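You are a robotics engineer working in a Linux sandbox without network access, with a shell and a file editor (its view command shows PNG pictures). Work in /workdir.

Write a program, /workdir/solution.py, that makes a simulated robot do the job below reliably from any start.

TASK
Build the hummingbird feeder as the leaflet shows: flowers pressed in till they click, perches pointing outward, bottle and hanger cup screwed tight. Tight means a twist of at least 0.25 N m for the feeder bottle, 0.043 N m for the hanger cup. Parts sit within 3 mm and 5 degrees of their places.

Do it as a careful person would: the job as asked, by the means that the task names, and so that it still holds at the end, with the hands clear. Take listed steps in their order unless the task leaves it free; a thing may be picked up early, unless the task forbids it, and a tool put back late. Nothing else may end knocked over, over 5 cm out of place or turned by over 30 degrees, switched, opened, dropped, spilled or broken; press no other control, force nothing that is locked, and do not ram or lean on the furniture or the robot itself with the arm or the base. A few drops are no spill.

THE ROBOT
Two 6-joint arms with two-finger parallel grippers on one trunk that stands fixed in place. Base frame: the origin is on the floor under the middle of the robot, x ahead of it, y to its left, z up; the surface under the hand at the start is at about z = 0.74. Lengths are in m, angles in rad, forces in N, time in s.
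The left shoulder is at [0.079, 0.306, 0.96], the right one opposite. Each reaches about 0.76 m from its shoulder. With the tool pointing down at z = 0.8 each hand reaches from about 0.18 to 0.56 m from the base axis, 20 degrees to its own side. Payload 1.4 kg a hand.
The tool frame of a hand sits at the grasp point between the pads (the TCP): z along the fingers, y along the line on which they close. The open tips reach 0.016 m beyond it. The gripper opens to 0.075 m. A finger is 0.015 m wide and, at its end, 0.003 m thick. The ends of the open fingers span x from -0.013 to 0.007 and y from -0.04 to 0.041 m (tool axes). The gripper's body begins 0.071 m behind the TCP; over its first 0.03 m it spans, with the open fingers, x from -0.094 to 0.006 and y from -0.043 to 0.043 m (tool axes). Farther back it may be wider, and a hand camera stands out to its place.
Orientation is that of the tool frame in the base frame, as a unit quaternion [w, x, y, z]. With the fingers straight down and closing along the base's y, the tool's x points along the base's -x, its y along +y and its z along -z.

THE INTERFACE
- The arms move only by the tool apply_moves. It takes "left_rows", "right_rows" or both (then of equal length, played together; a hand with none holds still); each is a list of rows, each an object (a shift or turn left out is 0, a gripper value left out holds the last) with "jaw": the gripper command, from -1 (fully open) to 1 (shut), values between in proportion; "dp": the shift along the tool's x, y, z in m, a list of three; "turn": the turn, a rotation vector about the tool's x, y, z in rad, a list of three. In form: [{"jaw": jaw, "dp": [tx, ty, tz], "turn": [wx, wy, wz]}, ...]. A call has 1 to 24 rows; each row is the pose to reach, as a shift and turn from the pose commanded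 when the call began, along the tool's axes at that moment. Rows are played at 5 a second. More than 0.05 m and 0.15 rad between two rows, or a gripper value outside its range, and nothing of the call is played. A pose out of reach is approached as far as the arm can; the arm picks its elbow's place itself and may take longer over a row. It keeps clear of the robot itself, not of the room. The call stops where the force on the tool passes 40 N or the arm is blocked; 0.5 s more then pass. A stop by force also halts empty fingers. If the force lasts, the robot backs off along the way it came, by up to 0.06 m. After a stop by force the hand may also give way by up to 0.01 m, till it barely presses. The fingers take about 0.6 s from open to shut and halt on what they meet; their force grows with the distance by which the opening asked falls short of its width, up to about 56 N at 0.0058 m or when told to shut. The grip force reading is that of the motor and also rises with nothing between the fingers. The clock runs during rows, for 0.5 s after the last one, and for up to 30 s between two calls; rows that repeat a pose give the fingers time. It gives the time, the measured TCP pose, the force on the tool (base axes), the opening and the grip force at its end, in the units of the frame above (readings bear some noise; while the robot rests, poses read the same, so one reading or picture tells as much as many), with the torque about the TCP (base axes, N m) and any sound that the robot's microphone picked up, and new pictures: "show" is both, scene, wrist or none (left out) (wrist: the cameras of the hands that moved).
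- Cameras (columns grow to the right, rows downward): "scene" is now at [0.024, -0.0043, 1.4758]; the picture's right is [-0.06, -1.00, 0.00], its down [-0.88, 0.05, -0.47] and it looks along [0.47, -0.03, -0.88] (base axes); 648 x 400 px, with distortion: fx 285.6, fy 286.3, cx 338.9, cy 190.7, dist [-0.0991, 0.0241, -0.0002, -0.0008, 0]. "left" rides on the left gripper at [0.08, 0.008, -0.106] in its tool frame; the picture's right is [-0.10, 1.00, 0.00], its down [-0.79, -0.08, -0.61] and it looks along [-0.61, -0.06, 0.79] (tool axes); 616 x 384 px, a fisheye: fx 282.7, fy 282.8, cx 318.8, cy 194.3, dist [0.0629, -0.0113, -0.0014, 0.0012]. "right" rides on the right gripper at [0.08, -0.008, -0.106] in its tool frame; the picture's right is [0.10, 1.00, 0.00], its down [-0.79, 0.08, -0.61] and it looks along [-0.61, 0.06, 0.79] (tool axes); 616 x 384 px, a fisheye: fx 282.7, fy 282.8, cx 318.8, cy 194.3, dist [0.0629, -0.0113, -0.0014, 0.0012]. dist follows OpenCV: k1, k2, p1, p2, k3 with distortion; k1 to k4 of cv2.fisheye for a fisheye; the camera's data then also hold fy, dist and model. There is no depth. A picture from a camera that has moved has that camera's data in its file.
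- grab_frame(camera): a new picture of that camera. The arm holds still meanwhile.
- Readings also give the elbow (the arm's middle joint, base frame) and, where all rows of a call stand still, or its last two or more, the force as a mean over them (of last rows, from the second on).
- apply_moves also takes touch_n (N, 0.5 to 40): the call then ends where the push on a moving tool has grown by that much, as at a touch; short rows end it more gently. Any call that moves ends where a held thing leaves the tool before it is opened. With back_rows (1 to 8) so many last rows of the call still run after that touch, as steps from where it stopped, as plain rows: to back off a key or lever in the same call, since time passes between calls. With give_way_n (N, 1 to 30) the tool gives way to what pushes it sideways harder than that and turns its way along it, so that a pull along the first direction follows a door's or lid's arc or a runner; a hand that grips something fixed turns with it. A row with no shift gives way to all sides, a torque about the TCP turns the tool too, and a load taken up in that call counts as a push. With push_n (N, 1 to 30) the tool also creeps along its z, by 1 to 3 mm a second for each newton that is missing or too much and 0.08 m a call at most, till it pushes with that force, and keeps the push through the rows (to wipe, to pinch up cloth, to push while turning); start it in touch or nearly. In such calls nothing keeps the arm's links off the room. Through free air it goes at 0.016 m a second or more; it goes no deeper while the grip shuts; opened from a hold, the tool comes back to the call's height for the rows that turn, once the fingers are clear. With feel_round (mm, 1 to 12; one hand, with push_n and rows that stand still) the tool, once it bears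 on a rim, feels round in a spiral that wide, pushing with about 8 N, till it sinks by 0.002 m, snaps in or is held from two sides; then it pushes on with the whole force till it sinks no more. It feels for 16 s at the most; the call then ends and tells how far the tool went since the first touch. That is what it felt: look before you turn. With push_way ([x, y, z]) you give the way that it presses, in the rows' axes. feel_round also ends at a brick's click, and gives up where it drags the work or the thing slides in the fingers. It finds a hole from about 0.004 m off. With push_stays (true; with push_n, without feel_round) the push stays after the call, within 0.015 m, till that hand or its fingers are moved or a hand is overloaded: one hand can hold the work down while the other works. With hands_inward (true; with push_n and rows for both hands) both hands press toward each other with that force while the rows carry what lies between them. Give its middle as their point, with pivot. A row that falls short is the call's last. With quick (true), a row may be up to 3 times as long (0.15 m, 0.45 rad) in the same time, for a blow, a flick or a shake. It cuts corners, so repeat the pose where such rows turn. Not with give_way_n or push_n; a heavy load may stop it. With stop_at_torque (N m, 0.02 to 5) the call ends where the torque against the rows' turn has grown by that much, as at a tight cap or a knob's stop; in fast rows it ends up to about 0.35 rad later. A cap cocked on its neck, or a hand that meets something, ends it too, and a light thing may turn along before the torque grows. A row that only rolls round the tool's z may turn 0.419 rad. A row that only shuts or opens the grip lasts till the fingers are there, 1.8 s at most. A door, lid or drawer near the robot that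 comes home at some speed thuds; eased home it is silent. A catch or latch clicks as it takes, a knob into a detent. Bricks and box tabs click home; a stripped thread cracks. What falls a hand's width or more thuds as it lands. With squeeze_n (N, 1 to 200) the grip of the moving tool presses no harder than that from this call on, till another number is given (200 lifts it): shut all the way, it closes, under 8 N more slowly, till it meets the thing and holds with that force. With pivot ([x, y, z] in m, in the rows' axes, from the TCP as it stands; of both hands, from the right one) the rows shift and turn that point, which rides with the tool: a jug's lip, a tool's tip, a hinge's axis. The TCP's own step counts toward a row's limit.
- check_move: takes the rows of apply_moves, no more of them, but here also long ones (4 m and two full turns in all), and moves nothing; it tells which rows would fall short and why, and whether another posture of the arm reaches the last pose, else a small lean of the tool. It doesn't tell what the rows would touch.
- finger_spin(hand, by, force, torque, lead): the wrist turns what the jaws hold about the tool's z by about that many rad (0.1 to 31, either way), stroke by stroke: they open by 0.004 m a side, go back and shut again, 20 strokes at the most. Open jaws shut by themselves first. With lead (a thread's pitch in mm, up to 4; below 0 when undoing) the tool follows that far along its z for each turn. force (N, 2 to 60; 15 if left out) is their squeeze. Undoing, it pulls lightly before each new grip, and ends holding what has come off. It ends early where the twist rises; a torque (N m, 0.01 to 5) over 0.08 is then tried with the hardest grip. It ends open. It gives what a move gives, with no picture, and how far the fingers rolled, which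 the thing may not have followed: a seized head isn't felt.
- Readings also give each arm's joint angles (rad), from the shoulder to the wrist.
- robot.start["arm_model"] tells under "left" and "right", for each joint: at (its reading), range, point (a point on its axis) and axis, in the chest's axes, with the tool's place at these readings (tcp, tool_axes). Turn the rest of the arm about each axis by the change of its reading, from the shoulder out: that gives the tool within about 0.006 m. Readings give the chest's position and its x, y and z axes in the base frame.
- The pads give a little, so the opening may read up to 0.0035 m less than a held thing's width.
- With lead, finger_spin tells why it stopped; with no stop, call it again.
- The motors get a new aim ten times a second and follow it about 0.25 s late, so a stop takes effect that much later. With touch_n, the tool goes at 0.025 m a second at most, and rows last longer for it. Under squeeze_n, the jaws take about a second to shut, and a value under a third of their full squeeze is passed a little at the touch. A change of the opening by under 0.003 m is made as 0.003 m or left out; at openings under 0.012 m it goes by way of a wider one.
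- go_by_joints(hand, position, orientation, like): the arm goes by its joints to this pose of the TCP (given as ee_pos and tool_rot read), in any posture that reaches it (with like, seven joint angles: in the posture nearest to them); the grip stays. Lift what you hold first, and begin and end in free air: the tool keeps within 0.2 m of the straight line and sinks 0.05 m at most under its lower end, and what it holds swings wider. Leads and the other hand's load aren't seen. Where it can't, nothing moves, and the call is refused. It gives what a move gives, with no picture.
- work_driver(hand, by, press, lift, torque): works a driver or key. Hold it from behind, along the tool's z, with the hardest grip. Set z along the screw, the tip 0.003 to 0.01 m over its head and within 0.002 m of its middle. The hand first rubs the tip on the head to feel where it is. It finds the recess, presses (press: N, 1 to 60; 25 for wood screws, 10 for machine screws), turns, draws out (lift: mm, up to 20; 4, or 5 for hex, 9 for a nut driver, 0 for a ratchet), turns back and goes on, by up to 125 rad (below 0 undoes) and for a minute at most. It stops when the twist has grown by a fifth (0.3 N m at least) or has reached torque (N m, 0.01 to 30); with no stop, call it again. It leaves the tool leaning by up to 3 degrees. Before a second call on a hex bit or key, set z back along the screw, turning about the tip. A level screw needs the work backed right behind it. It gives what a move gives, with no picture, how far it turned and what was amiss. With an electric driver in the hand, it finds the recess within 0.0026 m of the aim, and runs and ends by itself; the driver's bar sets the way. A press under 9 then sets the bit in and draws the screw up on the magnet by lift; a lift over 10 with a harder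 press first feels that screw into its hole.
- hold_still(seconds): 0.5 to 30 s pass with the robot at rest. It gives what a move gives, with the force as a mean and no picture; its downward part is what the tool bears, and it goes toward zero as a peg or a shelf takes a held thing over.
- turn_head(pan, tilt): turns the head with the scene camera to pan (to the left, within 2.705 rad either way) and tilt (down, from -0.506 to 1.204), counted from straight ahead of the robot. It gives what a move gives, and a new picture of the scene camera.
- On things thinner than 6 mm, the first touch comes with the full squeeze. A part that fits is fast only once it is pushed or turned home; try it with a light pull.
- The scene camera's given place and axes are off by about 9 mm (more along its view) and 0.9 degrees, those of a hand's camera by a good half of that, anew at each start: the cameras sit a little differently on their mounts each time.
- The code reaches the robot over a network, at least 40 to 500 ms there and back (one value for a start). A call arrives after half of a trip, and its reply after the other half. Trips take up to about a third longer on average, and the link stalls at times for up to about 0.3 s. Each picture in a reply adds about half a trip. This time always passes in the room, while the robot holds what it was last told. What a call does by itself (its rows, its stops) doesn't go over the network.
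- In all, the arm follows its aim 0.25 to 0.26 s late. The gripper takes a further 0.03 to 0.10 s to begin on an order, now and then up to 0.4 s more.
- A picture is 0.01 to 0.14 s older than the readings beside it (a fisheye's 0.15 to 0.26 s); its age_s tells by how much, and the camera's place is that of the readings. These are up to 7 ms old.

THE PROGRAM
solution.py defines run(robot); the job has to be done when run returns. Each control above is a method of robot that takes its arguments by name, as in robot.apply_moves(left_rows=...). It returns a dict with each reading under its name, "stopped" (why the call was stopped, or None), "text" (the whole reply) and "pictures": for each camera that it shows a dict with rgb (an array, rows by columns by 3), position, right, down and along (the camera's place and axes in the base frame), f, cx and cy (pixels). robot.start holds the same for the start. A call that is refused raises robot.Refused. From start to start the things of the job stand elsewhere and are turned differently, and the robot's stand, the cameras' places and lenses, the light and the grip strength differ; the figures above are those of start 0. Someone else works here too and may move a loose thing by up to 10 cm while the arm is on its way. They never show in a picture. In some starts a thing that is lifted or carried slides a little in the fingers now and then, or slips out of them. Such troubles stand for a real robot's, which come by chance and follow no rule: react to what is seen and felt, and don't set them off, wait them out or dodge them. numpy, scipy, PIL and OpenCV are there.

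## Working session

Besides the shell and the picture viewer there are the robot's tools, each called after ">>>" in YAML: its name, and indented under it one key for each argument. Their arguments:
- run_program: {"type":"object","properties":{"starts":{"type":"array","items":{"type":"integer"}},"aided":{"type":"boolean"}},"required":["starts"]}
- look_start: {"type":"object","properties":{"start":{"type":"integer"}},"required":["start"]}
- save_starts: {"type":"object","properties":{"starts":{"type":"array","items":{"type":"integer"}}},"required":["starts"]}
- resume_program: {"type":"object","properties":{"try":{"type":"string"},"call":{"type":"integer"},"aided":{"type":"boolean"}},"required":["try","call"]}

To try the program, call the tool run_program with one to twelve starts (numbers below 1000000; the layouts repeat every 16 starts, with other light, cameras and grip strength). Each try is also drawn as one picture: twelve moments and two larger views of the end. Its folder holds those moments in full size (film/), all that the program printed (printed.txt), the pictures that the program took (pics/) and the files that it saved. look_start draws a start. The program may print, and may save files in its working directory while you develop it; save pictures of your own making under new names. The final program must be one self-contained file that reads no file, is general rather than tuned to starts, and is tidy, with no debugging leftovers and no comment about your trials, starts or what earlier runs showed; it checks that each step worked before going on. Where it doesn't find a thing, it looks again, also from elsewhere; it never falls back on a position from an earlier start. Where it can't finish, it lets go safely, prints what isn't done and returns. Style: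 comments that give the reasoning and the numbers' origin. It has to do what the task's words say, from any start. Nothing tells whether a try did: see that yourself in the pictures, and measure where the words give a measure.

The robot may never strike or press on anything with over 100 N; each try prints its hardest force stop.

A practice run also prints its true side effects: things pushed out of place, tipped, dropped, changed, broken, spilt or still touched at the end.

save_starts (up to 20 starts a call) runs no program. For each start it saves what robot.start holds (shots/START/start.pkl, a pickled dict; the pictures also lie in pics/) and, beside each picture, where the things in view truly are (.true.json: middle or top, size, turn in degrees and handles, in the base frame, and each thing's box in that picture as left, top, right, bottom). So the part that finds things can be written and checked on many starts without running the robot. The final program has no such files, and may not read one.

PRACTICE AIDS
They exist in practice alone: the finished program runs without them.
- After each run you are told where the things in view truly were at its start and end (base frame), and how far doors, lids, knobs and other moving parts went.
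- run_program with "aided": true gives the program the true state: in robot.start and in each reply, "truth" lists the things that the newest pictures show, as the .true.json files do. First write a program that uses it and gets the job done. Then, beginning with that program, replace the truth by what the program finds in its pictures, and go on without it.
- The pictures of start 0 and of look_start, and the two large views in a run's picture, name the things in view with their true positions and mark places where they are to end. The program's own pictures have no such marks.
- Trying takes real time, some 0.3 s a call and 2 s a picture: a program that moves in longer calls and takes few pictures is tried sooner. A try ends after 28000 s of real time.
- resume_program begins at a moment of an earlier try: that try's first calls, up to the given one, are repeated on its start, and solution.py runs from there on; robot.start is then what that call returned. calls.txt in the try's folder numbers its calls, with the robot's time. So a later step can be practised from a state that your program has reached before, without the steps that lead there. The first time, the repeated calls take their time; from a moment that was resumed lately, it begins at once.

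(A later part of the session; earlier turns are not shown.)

```bash
cd /workdir/dev; cat src/50_arm.py src/55_kinds.py
```

```text
# ---------------------------------------------------------------- the arms

# Link lengths and joint ranges are those of robot.start["arm_model"], without its dummy third joint.
UPPER_ARM, FOREARM, WRIST, TOOL = 0.264, (0.245, 0.06), 0.074, (0.044, 0.1663)
LOWEST = np.array([-2.583, -1.536, 0.035, -1.536, 0.035, -2.059])
HIGHEST = np.array([3.019, 2.059, 3.054, 1.536, 3.107, 2.059])
# From the readings while pressing on the table: each joint's spring (N m / rad), and how far it stays
# behind its aim through friction (rad).
STIFFNESS = np.array([80, 80, 80, 10, 10, 10.0])
FRICTION = np.array([3.7, 13, 6.5, 5, 7, 5]) * 1e-3
SHORT_MOVE = np.array([0.8, 1.05, 0.7, 0.85, 0.85, 0.75])  # the share of that which shows in moves of a millimetre or two
PLAY = 0.003  # half the first joint's backlash; gravity keeps the others' to one side
# Rough link masses (link, centre, kg): only the trend of the sag matters, its size is estimated.
MASSES = ((1, (0, 0, 0.13), 1.2), (2, (0.12, 0, 0.05), 0.9), (3, (0.05, 0, 0.03), 0.45), (4, (0, 0, 0), 0.35),
          (5, (-0.03, 0, -0.1), 0.8))
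DOWN = turn(Y, np.pi)
# What the error model leaves unexplained at one posture.
WOBBLE = spread(0.7 * MM, 0.004)


def link_frames(sign, q):
    """The six link frames (the last is the tool's) over the arm's foot; sign is 1 for the right arm."""
    q = np.moveaxis(q, -1, 0)
    steps = (shift(z=0.04) @ turn(Z, sign * q[0]), shift(0.02) @ turn(Y, q[1]),
             shift(z=UPPER_ARM) @ turn(Y, q[2] - np.pi / 2), shift(FOREARM[0], 0, FOREARM[1]) @ turn(Y, q[3]),
             shift(WRIST) @ turn(Z, sign * (np.pi / 2 - q[4])),
             turn(X, sign * q[5]) @ turn(Y, np.pi / 2) @ shift(TOOL[0], 0, TOOL[1]))
    frames = [steps[0]]
    for step in steps[1:]:
        frames.append(frames[-1] @ step)
    return np.stack(frames, -3)


def joint_motions(sign, frames):
    """For each joint the motion that one rad gives (..., 6 components, 6 joints), about the frames' origin."""
    axes = np.stack([sign * frames[..., 0, :3, 2], frames[..., 1, :3, 1], frames[..., 2, :3, 1], frames[..., 3, :3, 1],
                     -sign * frames[..., 4, :3, 2], sign * frames[..., 4, :3, 0]], -2)
    return np.swapaxes(np.concatenate([np.cross(frames[..., :3, 3][..., [0, 1, 2, 3, 4, 4], :], axes), axes], -1), -1, -2)


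def joints_for(sign, pose):
    """Inverse kinematics, elbow up; NaN where the arm is too short."""
    wrist = apply(pose, np.array([-TOOL[0], 0, -TOOL[1]]))[..., 0, :]
    swing = np.arctan2(wrist[..., 1], wrist[..., 0])
    local = turn(Z, -swing) @ pose
    yaw, pitch = np.arcsin(np.clip(local[..., 1, 2], -1, 1)), np.arctan2(-local[..., 2, 2], local[..., 0, 2])
    out = np.hypot(wrist[..., 0], wrist[..., 1]) - 0.02 - WRIST * np.cos(pitch)
    up = wrist[..., 2] - 0.04 + WRIST * np.sin(pitch)
    span, fore = np.hypot(out, up), np.hypot(*FOREARM)
    with np.errstate(invalid="ignore"):
        shoulder = np.arctan2(out, up) - np.arccos((UPPER_ARM ** 2 + span ** 2 - fore ** 2) / (2 * UPPER_ARM * span))
        elbow = np.arccos((span ** 2 - UPPER_ARM ** 2 - fore ** 2) / (2 * UPPER_ARM * fore))
    elbow = elbow + np.arctan2(FOREARM[1], FOREARM[0])
    roll = turn(Z, -yaw) @ turn(Y, -pitch) @ local
    return np.stack([sign * swing, shoulder, elbow, (pitch - shoulder - elbow + 1.5 * np.pi) % (2 * np.pi) - np.pi,
                     np.pi / 2 - sign * yaw, sign * np.arctan2(roll[..., 2, 1], roll[..., 1, 1])], -1)


def leeway(q):
    """How far (rad) a posture is from a joint's end, a straight elbow or the wrist's gimbal lock."""
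    low, high = LOWEST + [0, 0, 0.45, 0, 0.15, 0], HIGHEST - [0, 0, 0, 0, 0.15, 0]
    return np.nan_to_num(np.minimum(q - low, high - q).min(-1), nan=-9)


class Joints(Node):
    """The chain from foot to tool.  Estimated for each joint: offset, sag under load, backlash."""

    def __init__(self, belief, foot, sign):
        # Offsets (rad), sag (rad / N m), backlash (rad) and the first joint's play, from fits to many views.
        usual = np.r_[np.zeros(6), 0, 0.4, 1.2, 3, 2, 2, 0, 0, 0, 2, 1, 0, 2.5] * 1e-3
        super().__init__(belief, foot, usual, np.r_[25, 15, 15, 35, 25, 35, 0, 0.5, 1.2, 2.5, 2.5, 2.5, 0, 0, 0, 2, 2, 1.5, 1.2] * 1e-3)
        self.sign, self.read, self.play, self.known = sign, np.zeros(6), 0.0, (None, None, None, None)

    def causes(self, q):
        """(..., 6, 19): what each estimated quantity adds to each joint's angle at these readings."""
        frames = link_frames(self.sign, q)
        motions, load = joint_motions(self.sign, frames), np.zeros(q.shape)
        for link, centre, mass in MASSES:
            place = apply(frames[..., link, :, :], np.array(centre))[..., 0, :]
            rise = motions[..., 2, :] + motions[..., 3, :] * place[..., 1:2] - motions[..., 4, :] * place[..., :1]
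            load -= 9.8 * mass * rise * (np.arange(6) <= link)
        eye = np.eye(6) + 0 * q[..., None]
        return np.concatenate([eye, eye * load[..., None], eye * np.tanh(load / 0.05)[..., None],
                               -eye[..., :1] * self.play_at(q)[..., None, None]], -1)

    def play_at(self, q):
        return np.clip(self.play + (q[..., 0] - self.read[0]) / PLAY, -1, 1)

    def frames(self, q):
        return self.parent.pose() @ link_frames(self.sign, q + self.causes(q) @ self.value)

    def pose(self):
        inputs = (self.read, self.value, self.parent.value)
        if any(new is not old for new, old in zip(inputs, self.known)):
            self.known = inputs + (self.frames(self.read)[5],)
        return self.known[3]

    def motions(self):
        return joint_motions(self.sign, self.frames(self.read)) @ self.causes(self.read)

    def drift(self):
        return self.value - self.prior

    def step(self, change):
        self.value = self.value + change


def camera_pose(picture):
    u, _, v = np.linalg.svd(np.c_[picture["right"], picture["down"], picture["along"]])
    return frame(u @ v, picture["position"])


def eased(count):
    t = np.arange(1, count + 1) / count
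    return t * t * (3 - 2 * t)


class Arm:
    """One arm: where its hand truly is, and moves that allow for its soft, sticky joints."""

    def __init__(self, robot, belief, side):
        self.robot, self.side, self.sign = robot, side, 1 if side == "right" else -1
        self.origin = shift(0.06, -0.3 * self.sign, 0.92)
        self.foot = Node(belief, None, self.origin, spread(2 * MM, (0.012, 0.02, 0.001)))
        self.joints = Joints(belief, self.foot, self.sign)
        self.hand = Node(belief, self.joints, np.eye(4), WOBBLE)
        self.held, self.grip, self.span = None, None, 0.0  # the part in the hand, by which of its grips, how wide
        self.jaw, self.heard = FULL_OPENING, ""
        self.note(robot.start)
        self.aim = self.q
        picture = robot.start["pictures"][side]
        self.camera = Node(belief, self.hand, inverse(self.read_pose(self.q)) @ camera_pose(picture),
                           spread((4 * MM, 4 * MM, 10 * MM), 0.01))
        self.cast = colour_cast(picture["rgb"])

    @property
    def q(self):
        return self.joints.read

    def pose(self):
        return self.hand.pose()

    def read_pose(self, q):
        return self.origin @ link_frames(self.sign, q)[..., 5, :, :]

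    def note(self, reply):
        """Take in a reply's readings.  The position is the steadiest of them, so it refines the angles."""
        q = np.delete(reply[self.side + "_joint angles"], 2)
        told = frame(Rotation.from_quat(np.roll(reply[self.side + "_tool_rot"], -1)).as_matrix(), reply[self.side + "_ee_pos"])
        frames = self.origin @ link_frames(self.sign, q)
        weights = 1 / spread(0.12 * MM, 0.001)
        rows = weights[:, None] * (adjoint(inverse(frames[5])) @ joint_motions(self.sign, frames))
        q = q + np.linalg.solve(rows.T @ rows + np.eye(6) / 0.0006 ** 2, rows.T @ (weights * to_twist(inverse(frames[5]) @ told)))
        # The unexplained error belongs to a posture: it fades as the arm moves on, and a new one comes.
        keep = np.exp(-abs(q - self.q).max() / 0.4)
        covariance = self.hand.belief.covariance
        covariance[self.hand.slot] *= keep
        covariance[:, self.hand.slot] *= keep
        self.hand.loosen(WOBBLE * np.sqrt(1.03 - keep ** 2))
        self.hand.value = self.hand.prior = from_twist(keep * to_twist(self.hand.value))
        self.joints.play, self.joints.read = self.joints.play_at(q), q
        self.width = reply[self.side + "_width"]
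        self.force, self.twist = np.array(reply[self.side + "_force"]), reply[self.side + "_moment"][2]
        self.heard += reply.get("text", "")

    def solve(self, poses):
        """The readings at which the hand truly has these poses."""
        true = joints_for(self.sign, inverse(self.foot.pose()) @ poses)
        q = true - self.joints.value[:6]
        good = leeway(q) > -0.1
        for _ in range(2):
            q[good] = true[good] - self.joints.causes(q[good]) @ self.joints.value
        return q

    def solve_near(self, poses):
        """The same close to the present posture, where the hand's present error holds too."""
        return self.solve(poses @ inverse(self.hand.value))

    def rows(self, aims):
        twists, last = to_twist(inverse(self.read_pose(self.aim)) @ self.read_pose(aims)), np.zeros(3)
        for twist in twists:  # past half a turn, a rotation vector has to run on and not flip
            twist[3:] = last = min(twist[3:], twist[3:] - 2 * np.pi * unit(twist[3:]), key=lambda way: np.linalg.norm(way - last))
        return {self.side + "_rows": [{"dp": t[:3].tolist(), "turn": t[3:].tolist(), "jaw": 1 - 2 * self.jaw / FULL_OPENING}
                                      for t in twists]}

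    def allowed(self, corners):
        """Whether the robot, which keeps clear of itself, would go through these postures."""
        postures = np.vstack([np.linspace(a, b, 24 // len(corners) + 1)[1:] for a, b in zip([self.q] + corners, corners)])
        try:
            return "short" not in self.robot.check_move(**self.rows(postures))["text"]
        except self.robot.Refused:
            return True  # too long to be checked in one go; play notices a row that falls short

    def play(self, aims, **options):
        """Send the joints' aims as rows.  Raises Failed if the robot stops or falls short on the way."""
        for some in np.array_split(aims, (len(aims) + 19) // 20):
            try:
                reply = self.robot.apply_moves(**self.rows(some), **options)
            except self.robot.Refused as refusal:
                raise Failed(f"the robot refuses a move of the {self.side} arm: {refusal}")
            self.note(reply)
            self.aim = some[-1]
            if reply["stopped"] or "out of reach" in reply["text"]:
                self.take_aim()
                raise Failed(f"the {self.side} arm stopped: {reply['stopped'] or 'out of reach'}")

    def take_aim(self):
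        """After a stop the robot's commanded pose is unknown: command the present one outright."""
        for _ in range(4):
            self.aim, pose = self.q, self.read_pose(self.q)
            try:
                return self.note(self.robot.go_by_joints(
                    hand=self.side, position=pose[:3, 3].tolist(), like=np.insert(self.q, 2, 0).tolist(),
                    orientation=np.roll(Rotation.from_matrix(pose[:3, :3]).as_quat(), 1).tolist()))
            except self.robot.Refused:  # too near the robot itself: up and away from it first
                away = pose[:3, :3].T @ [0.006, -0.004 * self.sign, 0.01]
                self.note(self.robot.apply_moves(**{self.side + "_rows": [{"dp": away.tolist()}]}))

    def bearing(self, q):
        """How far the joints' aims have to lead to bear the held part."""
        if not self.held:
            return np.zeros(6)
        return self.winding(q, apply(self.read_pose(q) @ self.held.value, self.held.shape.centre)[0], self.held.kind.weight * Z)

    def lead(self, ways, q=None):
        """What to add to the joints' aims so that they arrive, moving these ways (-1 to 1)."""
        return ways * FRICTION + self.bearing(self.q if q is None else q)

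    def spaced(self, aims):
        """The aims, with more between them wherever a step would pass a row's limits (0.05 m, 0.15 rad)."""
        if not np.isfinite(aims).all():
            raise Failed(f"the {self.side} arm cannot reach that far")
        out, last = [], self.aim
        for aim in aims:
            step = to_twist(inverse(self.read_pose(last)) @ self.read_pose(aim))
            count = int(max(np.linalg.norm(step[:3]) / 0.044, np.linalg.norm(step[3:]) / 0.135)) + 1
            out += list(np.linspace(last, aim, count + 1)[1:])
            last = aim
        return np.array(out)

    def leading(self, postures):
        """Aims for these postures, each joint's leading by its friction in the way that it moves."""
        ways = np.clip((self.aim - self.q - self.lead(0)) / FRICTION, -1, 1)
        aims, last = [], self.q
        for q in postures:
            ways = np.clip(ways + (q - last) / 0.001, -1, 1)
            aims.append(q + self.lead(ways, q))
            last = q
        return np.array(aims + aims[-1:])

    def follow(self, postures):
        self.play(self.spaced(self.leading(postures)))
        # Near itself the robot may cut a row a little short without a word; all later rows would be off by that.
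        lag = self.aim - self.q - self.lead(0)
        miss = to_twist(inverse(self.read_pose(self.q)) @ self.read_pose(self.q + lag - np.clip(lag, -2 * FRICTION, 2 * FRICTION)))
        if (abs(miss) > spread(5 * MM, 0.03)).any():
            self.take_aim()

    def winding(self, postures, point, force, torque=np.zeros(3)):
        """How far each joint's aim has to lead for the hand to exert this force at a point, and this torque."""
        return np.r_[force, torque + np.cross(point, force)] @ joint_motions(self.sign, self.joints.frames(postures)) / STIFFNESS

    def settle(self, held, target, allowed, tries=4):
        """Bring a frame that rides on the hand to a target, within what is allowed along and about its axes.

        The big joints stick and then jump by 2 mm or so, so the wrist makes the last, small corrections.
        Each move lands about 0.7 mm off by chance, so more tries only help by luck.
        """
        for _ in range(tries):
            pose = self.pose() @ held
            miss = to_twist(inverse(pose) @ target) / allowed
            if abs(miss).max() < 1:
                return
            rows = adjoint(inverse(pose)) @ joint_motions(self.sign, self.joints.frames(self.q)) / allowed[:, None]
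            for moving in (np.arange(6) > 2, np.ones(6, bool)):
                some = rows * moving
                step = np.linalg.solve(some.T @ some + np.eye(6) / 0.02 ** 2, some.T @ miss)
                if abs(rows @ step - miss).max() < 0.7:
                    break
            way = np.sign(step) * (abs(step) > 0.001)
            aim = self.q + step * abs(way) + self.lead(way * SHORT_MOVE)
            self.play(self.spaced([(self.aim + aim) / 2, aim, aim]))

    def travel(self, corners):
        """Straight in joint space from corner to corner, slowing at each so that the lag cuts none."""
        postures, last = [], self.q
        for q in corners:
            poses = self.read_pose(np.linspace(last, q, 9))
            steps = to_twist(inverse(poses[:-1]) @ poses[1:])
            count = 12 * max(np.linalg.norm(steps[:, :3], axis=1).max() / 0.04, np.linalg.norm(steps[:, 3:], axis=1).max() / 0.13)
            postures += list(last + eased(int(count) + 2)[:, None] * (q - last))
            last = q
        self.follow(postures)

    def line_to(self, pose, count):
        start = self.pose()
        return self.solve_near(start @ from_twist(eased(count)[:, None] * to_twist(inverse(start) @ pose)))

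    def glide(self, pose, pace=0.008):
        """In a straight line, at about that many m a row."""
        step = to_twist(inverse(self.pose()) @ pose)
        postures = self.line_to(pose, int(max(np.linalg.norm(step[:3]) / pace, np.linalg.norm(step[3:]) / 0.07)) + 2)
        if leeway(postures).min() < -0.02:
            raise Failed(f"the {self.side} arm cannot reach that far")
        self.follow(postures)

    def relax(self):
        """Aim where the joints are, so that they press on nothing."""
        aim = self.q + self.lead(0)
        self.play(self.spaced([(self.aim + aim) / 2, aim]))

    def press(self, point, force):
        """Push with a force at a point of the hand, building it up over a second."""
        aim = self.q + self.lead(0) + self.winding(self.q, point, force)
        try:
            self.play(self.spaced(self.aim + eased(5)[:, None] * (aim - self.aim)))
        except Failed:
            pass  # a hard push counts as a blocked arm; what it has done shows in the part

    def set_jaw(self, opening, **options):
        self.jaw = float(np.clip(opening, 0, FULL_OPENING))
        self.play(self.aim[None], **options)

    def load(self):
        """The weight (N) that the hand bears."""
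        return -self.robot.hold_still(seconds=2)[self.side + "_force"][2]

    def gripping(self):
        """Whether the shut fingers have a thing of the expected width between them; the pads give by up to 3.5 mm."""
        return self.width > max(self.span - 4 * MM, 0.4 * self.span)

    def view(self):
        return View(self.robot.grab_frame(camera=self.side)["pictures"][self.side], self.camera, self.cast)


def finger_spheres():
    """(x, y from the pad's plane, z, radius) of spheres that fill one finger."""
    out = []
    for z in (14, 11, 8, 4, 0, -5, -10, -16, -23, -31, -41, -53):
        x, inner, outer = (np.interp(z, FINGER[:, 0], FINGER[:, k]) for k in (1, 2, 3))
        r = (outer - inner) / 2
        count = int((FINGER_EDGE - x - 2 * r) / max(1.6 * r, 3.2)) + 2
        out += [(along, inner + r, z, r) for along in np.linspace(x + r, FINGER_EDGE - r, count)]
    return np.array(out) * MM


FINGER_SPHERES = finger_spheres()
# Finger slide, roll housing and camera with its stalk (tool frame), and the links (link, x, z, radius), in mm.
BODY_SPHERES = np.array([(x, y, -84, 20) for x in (-80, -56, -32, -8) for y in (-30, 0, 30)]
                        + [(-44, 0, z, 37) for z in (-115, -145, -175, -200)]
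                        + [(10, 0, -122, 16), (35, 0, -124, 14), (60, 0, -122, 14), (88, 0, -118, 27)]) * MM
LINK_SPHERES = ([(1, 0, z, 50) for z in (130, 200, 264)] + [(2, x, 60, 48) for x in (40, 90, 140, 190, 245)]
                + [(3, 37, 20, 48), (3, 74, 35, 48)])


def hand_spheres(opening):
    finger = FINGER_SPHERES + [0, opening / 2, 0, 0]
    return np.vstack([finger, finger * [1, -1, 1, 1], BODY_SPHERES])


def arm_spheres(frames, opening):
    """Centres (..., n, 3) and radii of spheres round the whole arm."""
    hand = hand_spheres(opening)
    links = [apply(frames[..., link, :, :], np.array([x, 0, z]) * MM) for link, x, z, _ in LINK_SPHERES]
    return (np.concatenate([apply(frames[..., 5, :, :], hand[:, :3])] + links, -2),
            np.r_[hand[:, 3], [r * MM for *_, r in LINK_SPHERES]])


def gaps(centres, radii, other_centres, other_radii):
    """For each of the first spheres, the gap to the nearest of the others."""
    squares = (centres ** 2).sum(-1)[..., None] + (other_centres ** 2).sum(-1) - 2 * centres @ other_centres.T
    return (np.sqrt(np.maximum(squares, 0)) - other_radii).min(-1) - radii


# ---------------------------------------------------------------- the kinds of things, and how to hold them

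class Grips:
    """Hand poses in a part's frame, with the width between the pads and whether they do for mounting."""

    def __init__(self, shape, spots, weight):
        """spots: (middle between the pads, turns of the closing line y, width, mm from the fingertips, mounts)."""
        poses, widths, mounts = [], [], []
        for middle, turns, width, inset, mount in spots:
            some = combos(shift(*np.multiply(middle, MM)), turns, turn(Y, circle(24)), turn(Z, [0, np.pi]),
                          shift(z=(inset - FINGER[-1, 0]) * MM))
            some = some[self.gap(shape, some, (width + 5) * MM) > 1.5 * MM]
            poses.append(some)
            widths += [width * MM] * len(some)
            mounts.append(-some[:, 2, 2] > mount)
        self.poses, self.widths, self.mounts = np.concatenate(poses), np.array(widths), np.concatenate(mounts)
        # Thin spots make poor grips, and so do those far from the middle of a heavy part: it may swing round.
        levers = np.linalg.norm(self.poses[:, :3, 3] - shape.centre, axis=1)
        self.costs = 0.8 * (self.widths < 6 * MM) + 4 * ramp(weight * levers, 0.07, 0.09)
        # How near the fingers pass the part itself as they come, wide open or barely.
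        self.gaps = [[self.gap(shape, pose @ shift(z=[0, -0.01, -0.02]), width + wider).min()
                      for pose, width in zip(self.poses, self.widths)] for wider in (16 * MM, 9 * MM)]
        self.gaps = np.array(self.gaps)

    @staticmethod
    def gap(shape, poses, opening):
        hand = hand_spheres(opening)
        return (shape.distance(apply(poses, hand[:, :3]), 0.05) - hand[:, 3]).min(1)


class Kind:
    """period: the turn about z after which it looks the same.  tumbles: the orientations to try when it may
    lie any way.  level: it normally stands flat.  squeeze, weight: in N."""

    def __init__(self, name, shape, colour, period, tumbles=None, level=False, spots=(), squeeze=25, weight=0.0, screwed=False):
        self.name, self.shape, self.colour, self.period = name, shape, colour, period
        self.tumbles, self.level, self.squeeze, self.weight, self.screwed = tumbles, level, squeeze, weight, screwed
        self.grips = Grips(shape, spots, weight) if spots else None


def half_turn(count):
    return turn(Z, circle(count, np.pi))


# A grip mounts its part if the fingers point down the part's axis at least this well (a cosine).
# What is to be screwed has to be held straight from behind.
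SLANTED, STRAIGHT, NEVER = 0.49, 0.999, 2
BASIN = Kind("basin", basin_shape(), CLEAR, 2 * np.pi / 3, level=True, weight=2.0,
             spots=[((x, y, 15), turn(Z, angle), 16.6, 5.5, NEVER) for (x, y), angle in zip(on_thirds(SOCKET_CIRCLE + 3), THIRDS)])
COVER = Kind("cover", cover_shape(), RED, 2 * np.pi / 3, all_turns(120, 4, 2 * np.pi / 3), level=True,
             spots=[((0, 0, z), half_turn(9), 46.6, 5.5, SLANTED) for z in (12, 14.5)])
FLOWER = Kind("flower", flower_shape(), YELLOW, np.pi / 3, all_turns(100, 2, np.pi / 3),
              spots=[((0, 0, 20), half_turn(3), 22.9, 4.5, SLANTED), ((0, 0, 5), half_turn(6), 7.4, 5, NEVER)])
PERCH = Kind("perch", perch_shape(), GREEN, 2 * np.pi, all_turns(150, 20),
             spots=[((0, 0, 28), half_turn(1), 13.1, 6, SLANTED), ((2, 0, 31), half_turn(1), 13.1, 4.5, SLANTED),
                    ((0, 0, 8), half_turn(2), 10.1, 5, NEVER), ((22, 0, 25), half_turn(1), 5, 5, NEVER),
                    ((31, 0, 25), turn(X, np.pi / 2), 5, 6, NEVER)])
BOTTLE = Kind("bottle", bottle_shape(), RED, 0, all_turns(500, 1), squeeze=45, weight=1.6, screwed=True,
              spots=[((0, 0, z), half_turn(4), 55, 10, mount) for z, mount in ((42, NEVER), (56, NEVER), (80, NEVER), (108, STRAIGHT))]
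              + [((0, 0, 9), half_turn(12), 25.2, 6, NEVER)])
CUP = Kind("hanger cup", cup_shape(), COPPER, np.pi, all_turns(180, 3, np.pi), squeeze=15, screwed=True,
           spots=[((0, 0, 24), half_turn(6), 45.2, 6, STRAIGHT), ((0, 0, 5.5), half_turn(6), 18.8, 5, NEVER),
                  ((0, 0, 49), half_turn(1), 3.2, 8, NEVER)])
# The boards that the parts came on are only known as obstacles.
BOARDS = [Kind("bottle rack", rack_shape(), BOARD, 2 * np.pi, level=True),
          Kind("flower board", flower_board_shape(), BOARD, np.pi, level=True),
          Kind("perch board", perch_board_shape(), BOARD, 2 * np.pi, level=True)]
# The gripper's body and roll housing, as far as they hide things from the other camera.
HAND_BODY = Shape([(prism(oblong(-94, 6, -43, 43), -101, -57), NOTHING), (prism(ring(32, 10, (-44, 0)), -200, -100), NOTHING)])

# How far a thing may have shifted unseen: standing flat, lying any way, in the fingers, mounted.
SLACK_LEVEL, SLACK_LOOSE = spread((0.02, 0.02, 0), (0, 0, 0.2)), spread(0.008, 0.15)
SLACK_HELD, SLACK_MOUNTED = spread(3 * MM, 0.15), spread(2.5 * MM, 0.1)


class Thing(Node):
    def __init__(self, belief, kind):
        self.kind, self.shape, self.known, self.slack = kind, kind.shape, False, SLACK_LOOSE
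        self.failed, self.turned = [], 0.0  # the picks that did not work; how far it has been screwed down
        super().__init__(belief, None, np.eye(4), np.zeros(6))

    def give(self):
        """Its motions for shifts along and turns about the axes in which it gives: at its middle, its seat or the pads."""
        seat = np.eye(4) if isinstance(self.parent, Thing) else inverse(self.value)
        axes = adjoint(shift(*self.shape.centre) if self.parent is None else seat)
        axes[5] *= self.kind.period > 0  # no picture shows a round thing's turn about its axis
        return axes

    def blur(self, deviation):
        return self.give() @ super().blur(deviation) @ self.give().T

    def put(self, parent, pose, deviation, slack):
        self.reset(parent, pose if parent is None else inverse(parent.pose()) @ pose, deviation)
        self.known, self.slack = True, slack

    def lose(self):
        self.put(None, self.pose(), SLACK_LOOSE, SLACK_LOOSE)
        self.known = False

    def stand(self, pose, doubt):
        """Level on the table at this place and heading."""
        pose = shift(pose[0, 3], pose[1, 3], TABLE) @ turn(Z, heading(pose))
        self.put(None, pose, spread((doubt, doubt, 1 * MM), (0.003, 0.003, doubt / 0.04)), SLACK_LEVEL)

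    def trouble(self, arm):
        """An added cost for each grip: those like one that has failed are tried last."""
        poses = self.kind.grips.poses
        return sum((3 * ramp(angle_between(poses, pick.grip), 0.7, 0) for pick in self.failed if pick.arm is arm), np.zeros(len(poses)))

    def middle(self):
        return apply(self.pose(), self.shape.centre)[0]
```

```bash
cd /workdir/dev; cat src/60_scene.py src/70_motion.py
```

```text
# ---------------------------------------------------------------- what is where

def support(count):
    """The share of an outline that was found; a few points alone prove little."""
    return count[0] / (count[1] + 4)


def evidence(covariance, normal, gradient):
    """The log likelihood, but for a constant, of a measurement under a prior."""
    blend = np.eye(6) + covariance @ normal
    return (gradient @ np.linalg.solve(blend, covariance @ gradient) - np.linalg.slogdet(blend)[1]) / 2


class Fit:
    """A shape, with all that is mounted on it, laid on its edges in a view."""

    def __init__(self, view, members, others, pose, prior, reaches):
        start = pose
        for reach in reaches:
            self.measured = [pose @ local for _, local in members]
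            own = [(shape, where) for (shape, _), where in zip(members, self.measured)]
            self.terms = [view.measure(shape, where, others + own, reach) for shape, where in own]
            normal, gradient, self.count = (sum(values) for values in zip(*self.terms))
            axes = adjoint(pose)
            self.normal, drift = axes.T @ normal @ axes, to_twist(inverse(start) @ pose)
            change = np.linalg.solve(np.eye(6) + prior @ self.normal, prior @ (axes.T @ gradient + self.normal @ drift))
            pose = pose @ from_twist(change - drift)
        self.pose, self.support = pose, support(self.count)
        if members[0][0].glossy.any():
            self.distrust(apply(inverse(pose), view.pose[:3, 3])[0], members[0][0])

    def distrust(self, eye, shape):
        """Reflections shift a glossy outline as a whole, by a millimetre or so; seen end on, it tells no tilt."""
        tilt = 0.01 + 0.1 * ramp(abs(unit(eye - shape.centre)[2]), 0.75, 0.87)
        near = adjoint(self.pose @ shift(z=np.clip(eye[2], 0.02, 0.13) if tilt > 0.02 else shape.centre[2]))
        normal, gradient, count = self.terms[0]
        blend = np.linalg.inv(np.eye(6) + normal @ near @ np.diag(spread(0.6 * MM, tilt) ** 2) @ near.T)
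        self.terms[0] = blend @ normal, blend @ gradient, count
        self.normal = adjoint(self.pose).T @ blend @ normal @ adjoint(self.pose)


MOVED, ANYWHERE = 0.13, 0.3  # how far a thing is sought: others move things by up to 0.1 m
NARROW, WIDE = (5, 4, 3, 2, 2), (12, 10, 8, 6, 4, 3, 2, 2)  # how far (px) edges are sought, step by step


class Scene:
    """Both arms and all things in one estimate, and its update from pictures."""

    def __init__(self, robot):
        self.robot, self.belief, self.chance = robot, Belief(), np.random.default_rng(0)
        self.left, self.right = self.arms = [Arm(robot, self.belief, side) for side in ("left", "right")]
        self.things = [Thing(self.belief, kind) for kind in [BASIN, COVER, BOTTLE, CUP] + [FLOWER, PERCH] * 3 + BOARDS]
        self.basin, self.cover, self.bottle, self.cup = self.things[:4]
        picture = robot.turn_head(pan=0.0, tilt=1.0)["pictures"]["scene"]  # straight ahead shows the whole table
        self.head = Node(self.belief, None, camera_pose(picture), spread((5 * MM, 5 * MM, 9 * MM), 0.012))

    def other(self, arm):
        return self.right if arm is self.left else self.left

    def family(self, thing):
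        return [thing] + [part for part in self.things if part.known and part.parent is thing]

    def members(self, thing):
        back = inverse(thing.pose())
        return [(part.shape, back @ part.pose()) for part in self.family(thing)]

    def bodies(self, without):
        return ([(thing.shape, thing.pose()) for thing in self.things if thing.known and thing not in without]
                + [(shape, arm.pose()) for arm in self.arms if arm.hand not in without
                   for shape in (fingers_shape(arm.width), HAND_BODY)])

    def known_points(self, without, spacing=3 * MM):
        clouds = [apply(thing.pose(), thing.shape.skin(spacing)[0]) for thing in self.things
                  if thing.known and thing not in without and thing.kind.colour != BOARD]
        return np.vstack(clouds + [np.zeros((0, 3))])

    def relative(self, node, other):
        """How a node's pose as seen from another changes with the estimated quantities, in its own axes."""
        return adjoint(inverse(node.pose())) @ (node.jacobian() - other.jacobian())

    def doubt(self, node, other):
        rows = self.relative(node, other)
        return rows @ self.belief.covariance @ rows.T

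    def linearised(self, view, nodes, fit):
        """A fit as normal equations for all estimated quantities."""
        normal, gradient = 0, 0
        for node, measured, (node_normal, node_gradient, _) in zip(nodes, fit.measured, fit.terms):
            own, rows = adjoint(measured), self.relative(node, view.camera)
            weight = own.T @ node_normal @ own
            miss = to_twist(inverse(measured) @ view.pose @ inverse(view.camera.pose()) @ node.pose())
            normal, gradient = normal + rows.T @ weight @ rows, gradient + rows.T @ (own.T @ node_gradient - weight @ miss)
        return normal, gradient

    def update(self, view, nodes, fit):
        for _ in range(3):
            covariance = self.belief.step(*self.linearised(view, nodes, fit))
        self.belief.accept(covariance)
        view.pose = view.camera.pose()

    def see_fingers(self, arm, view):
        """The fingers' outline ties the camera to the hand.  Tells whether it was found."""
        fingers, prior = [(fingers_shape(arm.width), np.eye(4))], self.doubt(arm.hand, arm.camera)
        # The camera may be farther off its place than edges are sought, most of all along its view.
        starts = view.pose @ combos(shift([0, -0.006, 0.006]), shift(y=[0, -0.006, 0.006]), shift(z=[0, -0.012, 0.012]))
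        fit = max((Fit(view, fingers, [], start @ inverse(view.pose) @ arm.pose(), prior, (8, 6, 4, 3, 2, 2)) for start in starts),
                  key=lambda fit: fit.support)
        if fit.support > 0.55:
            self.update(view, [arm.hand], fit)
        return fit.support > 0.55

    def rematch(self, view, thing, reach):
        """Poses near the believed one, shifted and turned on the table, that suit the colours in a view."""
        spacing = 0.7 * match_cell(thing.shape.radius)
        skins = [(apply(local, shape.skin(spacing)[0]), shape.skin(spacing)[1]) for shape, local in self.members(thing)]
        turns = turn(Z, np.arange(-55, 61 if reach < ANYWHERE else 301, 5) * DEG) @ frame(thing.pose()[:3, :3])
        return match_poses([view], np.vstack([s[0] for s in skins]), np.concatenate([s[1] for s in skins]), turns,
                           thing.middle(), reach, (0,) if thing.slack is SLACK_LEVEL else (0, 0.008), 3,
                           self.known_points(self.family(thing)))

    def observe(self, view, thing, reach=MOVED):
        """Update the estimate with a thing's outline in a view.  Tells whether it was found.

        If it is not where it should be, it is sought as far as it may have slid or, by reach, been moved.
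        """
        view.pose = view.camera.pose()
        family, members, pose = self.family(thing), self.members(thing), thing.pose()
        others, tight, slack = self.bodies(family), self.doubt(thing, view.camera), thing.blur(thing.slack)
        sure = 0.5 if self.bottle in family else 0.62  # reflections break up the bottle's outline
        fit = Fit(view, members, others, pose, tight, NARROW)
        if fit.support < sure + 0.15 and reach:
            starts = [pose]
            if fit.support < sure and thing.parent is None:
                starts += self.rematch(view, thing, reach)
            elif fit.support < sure:
                starts += list(pose @ from_twist(1.5 * np.vstack([np.eye(6), -np.eye(6)]) * thing.slack @ thing.give().T))
            for start in starts:
                wide = Fit(view, members, others, start, tight + slack, WIDE)
                if wide.support > fit.support + (0.06 if start is pose or thing.parent is None else 0.12):
                    fit = wide
                if fit.support > sure + 0.15:
                    break
        if fit.support < sure - 0.15 or fit.count[0] < 18:
            return False
        miss = fit.normal @ to_twist(inverse(pose) @ fit.pose)
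        moved = evidence(tight + slack, fit.normal, miss) > evidence(tight, fit.normal, miss) + 3
        if moved and (fit.support < sure - 0.05 or fit.count[0] < 28):
            return False
        if moved and thing.slack is SLACK_LEVEL:
            thing.stand(fit.pose, 0.02)
        elif moved:
            thing.put(thing.parent, fit.pose, thing.slack, thing.slack)
        self.update(view, family, fit)
        if thing.slack is SLACK_LOOSE:
            self.ground(thing)
        return True

    def ground(self, thing):
        """A loose part that is found near the table's top, or under it, rests on it."""
        points = apply(thing.pose(), thing.shape.vertices)
        lowest = points[points[:, 2].argmin()]
        miss = TABLE - lowest[2]
        if miss > -3 * MM:
            row = np.r_[Z, np.cross(lowest, Z)] @ thing.jacobian() / (1.5 * MM)
            self.belief.accept(self.belief.step(np.outer(row, row), row * miss / (1.5 * MM)))

    def identify(self, views, place, things):
        """Which of these unplaced things lies at a place, and how.  The arm is still at the last view."""
        tried = []
        for thing in {thing.kind: thing for thing in things}.values():
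            kind = thing.kind
            points, colours = kind.shape.skin(0.7 * match_cell(kind.shape.radius))
            level = turn(Z, circle(round(kind.period / (3 * DEG)), kind.period)) if kind.level else None
            for turns in (level, kind.tumbles):
                if turns is None or (kind.level and turns is not level and tried[-1][0] > 0.55):
                    continue
                flat = turns is level
                # Both views together tell most, but only where the arm's error is the same in both.
                poses = [pose for some, heights in ((views, (0, 0.005, 0.01)), (views[:1], (0,)), (views[1:], (0,)))
                         for pose in match_poses(some, points, colours, turns, place, 0.02 + 0.7 * kind.shape.radius,
                                                 (0,) if flat else heights, 2 if flat else 4, self.known_points(()))]
                fits = [self.judge(views, kind.shape, pose, flat) + (thing, flat) for pose in poses]
                tried.append(max(fits, key=lambda entry: entry[0]))
        score, pose, thing, flat = max(tried, key=lambda entry: entry[0])
        for twist in self.chance.normal(0, spread(2 * MM, 0.18), (12, 6)):  # out of a false minimum
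            if 0.4 < score < 0.82 and not flat:
                start = pose @ shift(*thing.shape.centre) @ from_twist(twist) @ shift(*-thing.shape.centre)
                score, pose = max((score, pose), self.judge(views, thing.shape, start, flat), key=lambda entry: entry[0])
        if score < (0.48 if thing.kind.colour == BOARD or thing.kind is BOTTLE else 0.6):
            return None
        if thing.kind is BOTTLE:  # it is eight-sided and lies on one of its flats
            pose = pose @ turn(Z, np.arctan2(pose[2, 1], pose[2, 0]))
        if flat:
            thing.stand(pose, 3 * MM)
        else:
            thing.put(None, pose, spread(3 * MM, 0.1), SLACK_LOOSE)
        self.observe(views[-1], thing, 0)
        return thing

    def judge(self, views, shape, pose, flat):
        """A guessed pose refined on the views in turn, each of which may be off by its own error; and its support."""
        members, others, counts = [(shape, np.eye(4))], self.bodies(()), []
        doubt = prior = np.diag((spread((0.01, 0.01, 2 * MM), (0.005, 0.005, 0.1)) if flat else spread(8 * MM, 0.25)) ** 2)
        for view, reaches in zip(views * 2, (WIDE, WIDE, WIDE[2:], WIDE[2:])):
            fit = Fit(view, members, others, pose, doubt, reaches)
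            doubt = np.linalg.inv(np.linalg.inv(prior) + fit.normal) + np.diag(spread(2.5 * MM, 0.01) ** 2)
            pose, counts = fit.pose, counts + [fit.count]
            if len(counts) == 2 and max(map(support, counts)) < 0.3:
                break
        return support(sum(counts[-2:])), pose


# ---------------------------------------------------------------- paths

# The robot's own deck and the arms' feet on it, triangulated from the cameras: front, half width, bottom, top.
DECK, FEET = (0.159, 0.43, 0.795, 0.861), (0.13, 0.4, 0.86, 0.93)
SHY = 0.01  # by check_move, the robot keeps its arms about this far from them
ROOM = 0.02  # clearance sought on free paths: the arm runs up to 0.01 m off its aim
WALL_YS = np.arange(-0.7, 0.6, 0.02)


def from_deck(points):
    x, y, z = np.moveaxis(points, -1, 0)
    return np.min([np.linalg.norm(np.maximum([x - front, abs(y) - half, np.maximum(bottom - z, z - top)], 0), axis=0)
                   for front, half, bottom, top in (DECK, FEET)], 0)


def from_refusal(arm, postures, opening):
    """How far the arm, by its readings, stays from where the robot stops it before the deck."""
    centres, radii = arm_spheres(arm.origin @ link_frames(arm.sign, postures), opening)
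    return (from_deck(centres) - radii).min(-1) - SHY


class Motion(Scene):
    """Clearances, routes, and places to look from."""

    def __init__(self, robot):
        super().__init__(robot)
        self.wall, self.edge = np.full(len(WALL_YS), 9.0), 0.0  # x of the leaflets' feet and the table's near edge
        self.wary = 0.045  # the arms' bulk keeps this much farther from the leaflets; less once they are calibrated

    def clearance(self, centres, radii, without=(), limit=ROOM, table=True):
        """The least gap from each set of spheres (..., n, 3) to the room and the things that nobody holds."""
        x, y, z = np.moveaxis(centres, -1, 0)
        lean = np.minimum(0.25 * (z - TABLE), 0.055) - self.wary * ramp(radii, 0.003, 0.01)
        wall = np.hypot(np.maximum(np.interp(y, WALL_YS, self.wall) + lean - x, 0), np.maximum(z - TABLE - 0.27, 0))
        # Brushing the table does no harm, so it counts as 2 mm farther away.
        gap = np.minimum(np.minimum(z - TABLE + 2 * MM if table else 1, np.minimum(wall, from_deck(centres))) - radii, limit)
        radii = np.broadcast_to(radii, gap.shape)
        for thing in self.things:
            if thing.known and thing not in without and all(thing is not arm.held for arm in self.arms):
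                near = np.linalg.norm(centres - thing.middle(), axis=-1) < thing.shape.radius + radii + limit
                for some in (near & (radii < 0.008), near & (radii >= 0.008)):
                    if some.any():
                        reach = limit + radii[some].max()
                        distance = thing.shape.distance(apply(inverse(thing.pose()), centres[some]), reach)
                        gap[some] = np.minimum(gap[some], distance - radii[some])
        return gap.min(-1)

    def spheres(self, arm, postures, opening=None):
        """Spheres round the arm and what it holds."""
        frames = arm.joints.frames(postures)
        centres, radii = arm_spheres(frames, arm.width if opening is None else opening)
        if arm.held:
            points = apply(arm.held.value, arm.held.shape.skin(8 * MM)[0])
            centres = np.concatenate([centres, apply(frames[..., 5, :, :], points)], -2)
            radii = np.r_[radii, np.full(len(points), 2 * MM)]
        return centres, radii

    def room(self, arm, postures, elbow_room=0.0):
        """The arm's clearance in these postures; the other arm counts as nearer by elbow_room."""
        centres, radii = self.spheres(arm, postures)
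        other_centres, other_radii = self.spheres(self.other(arm), self.other(arm).q)
        apart = np.array([gaps(some, radii, other_centres, other_radii).min() for some in centres])
        return np.min([self.clearance(centres, radii), apart - elbow_room, from_refusal(arm, postures, arm.width)], 0)

    def free(self, arm, corners, ends):
        """Whether a path keeps its distance; near its ends it only has to gain on their own clearance."""
        legs = [np.linspace(a, b, int(abs(b - a).max() / 0.045) + 2) for a, b in zip(corners, corners[1:])]
        postures = np.vstack(legs)
        places = arm.read_pose(postures)[:, :3, 3]
        needed = np.minimum(*(gap - 2 * MM + 0.15 * np.linalg.norm(places - places[k], axis=1) for k, gap in zip((0, -1), ends)))
        needed = np.minimum(needed, 0.9 * ROOM)
        return all((self.room(arm, postures[k::3]) >= needed[k::3]).all() for k in range(min(3, len(postures))))

    def route(self, arm, goal, then=()):
        """Corners of a free path to a posture, or None: straight, over the top, or by a random detour.

        then: postures that the robot also has to allow, straight on from there.
        """
        if leeway(goal) < -0.02 or not np.isfinite(then).all():
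            return None
        ends = self.room(arm, np.array([arm.q, goal]))
        poses = arm.joints.frames(np.array([arm.q, goal]))[:, 5]
        lifts = shift([0, -0.03, -0.07], 0, [0.04, 0.08, 0.1])
        raised = [[[]] + [[q] for q in arm.solve(np.vstack([lifts @ pose, pose @ shift(z=[-0.045])])) if leeway(q) > 0] for pose in poses]
        # Far from its ends a path stays high if it can, as something may have been moved under it.
        far = np.linalg.norm(poses[0, :2, 3] - poses[1, :2, 3]) > 0.08
        low = (poses[:, 2, 3] < TABLE + 0.085) & far
        ways = [a + b for a, b in sorted(((a, b) for a in raised[0] for b in raised[1]),
                                         key=lambda way: (np.array([len(way[0]), len(way[1])]) != low).sum())]
        for _ in range(40):
            detour = (arm.q + goal) / 2 + self.chance.normal([0, -0.25, 0, 0, 0, 0], 0.3)
            if leeway(detour) > 0:
                ways.append(raised[0][self.chance.integers(len(raised[0]))] + [detour] + raised[1][self.chance.integers(len(raised[1]))])
        free = (way + [goal] for way in ways if self.free(arm, [arm.q] + way + [goal], ends))
        return next((way for way in islice(free, 3) if arm.allowed(way + list(then))), None)

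    def go(self, arm, goal, then=()):
        corners = self.route(arm, goal, then)
        if corners is None:
            raise Blocked(f"the {arm.side} arm finds no free way")
        arm.travel(corners)

    def park(self, *arms):
        """To the side, out of the other arm's way and the head camera's sight."""
        for arm in arms:
            goal = arm.solve((shift(0.24, -0.47 * arm.sign, 0.96) @ turn(Z, -0.5 * arm.sign) @ DOWN)[None])[0]
            if abs(goal - arm.q).max() > 0.1:
                self.go(arm, goal)

    def make_room(self, arm, point):
        if np.linalg.norm(self.other(arm).pose()[:2, 3] - point[:2]) < 0.4:
            self.park(self.other(arm))

    def look(self, arm, *where, **how):
        self.post(arm, *where, **how)
        return arm.view()

    def post(self, arm, point, unlike=(), distance=0.16, height=0.03, without=()):
        """Take the arm's camera near a point, from a direction unlike the given ones.

        height: the hand stays that far above the table, for things not yet known.
        """
        turns = combos(turn(Z, circle(12)), turn(Y, np.array([10, -15, -35]) * DEG), turn(X, np.array([-25, 0, 25]) * DEG), DOWN)
        # Above the picture's middle, so that the fingers stay short of the point and do not hide it.
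        aims = [np.array([0, -np.sin(up), np.cos(up)]) * distance * k for up in (0.15, 0.32, 0.48) for k in (1, 1.15, 1.35, 1.6)]
        poses = shift(*point) @ combos(turns, shift(*-apply(arm.camera.value, np.array(aims)).T))
        postures = arm.solve(poses)
        eyes = (poses @ arm.camera.value)[:, :3, 3]
        ways = unit(point - eyes)
        cost = (np.linalg.norm(point - eyes, axis=1) / 0.04 + 0.6 * np.linalg.norm(postures - arm.q, axis=1)
                + 4 * ramp(ways[:, 2], -0.5, -0.2) + sum(4 * ramp(ways @ way, 0.5, 1.0) for way in unlike))
        good = np.flatnonzero((leeway(postures) > 0.1) & (poses[:, 2, 3] > TABLE + height + 0.02))
        other = self.spheres(self.other(arm), self.other(arm).q)
        for some in np.array_split(good[np.argsort(cost[good])], len(good) // 20 + 1):
            sight = point - ways[some, None] * np.arange(0.03, 0.13, 0.008)[:, None]
            seen = np.minimum(self.clearance(sight, 0.0, without), gaps(sight, 0.0, *other).min(-1)) > 6 * MM
            for k in some[seen]:
                corners = self.room(arm, postures[k][None], 0.025)[0] > 0.8 * ROOM and self.route(arm, postures[k])
                if corners:
                    return arm.travel(corners)
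        raise Blocked(f"the {arm.side} arm finds no place to look from")
```

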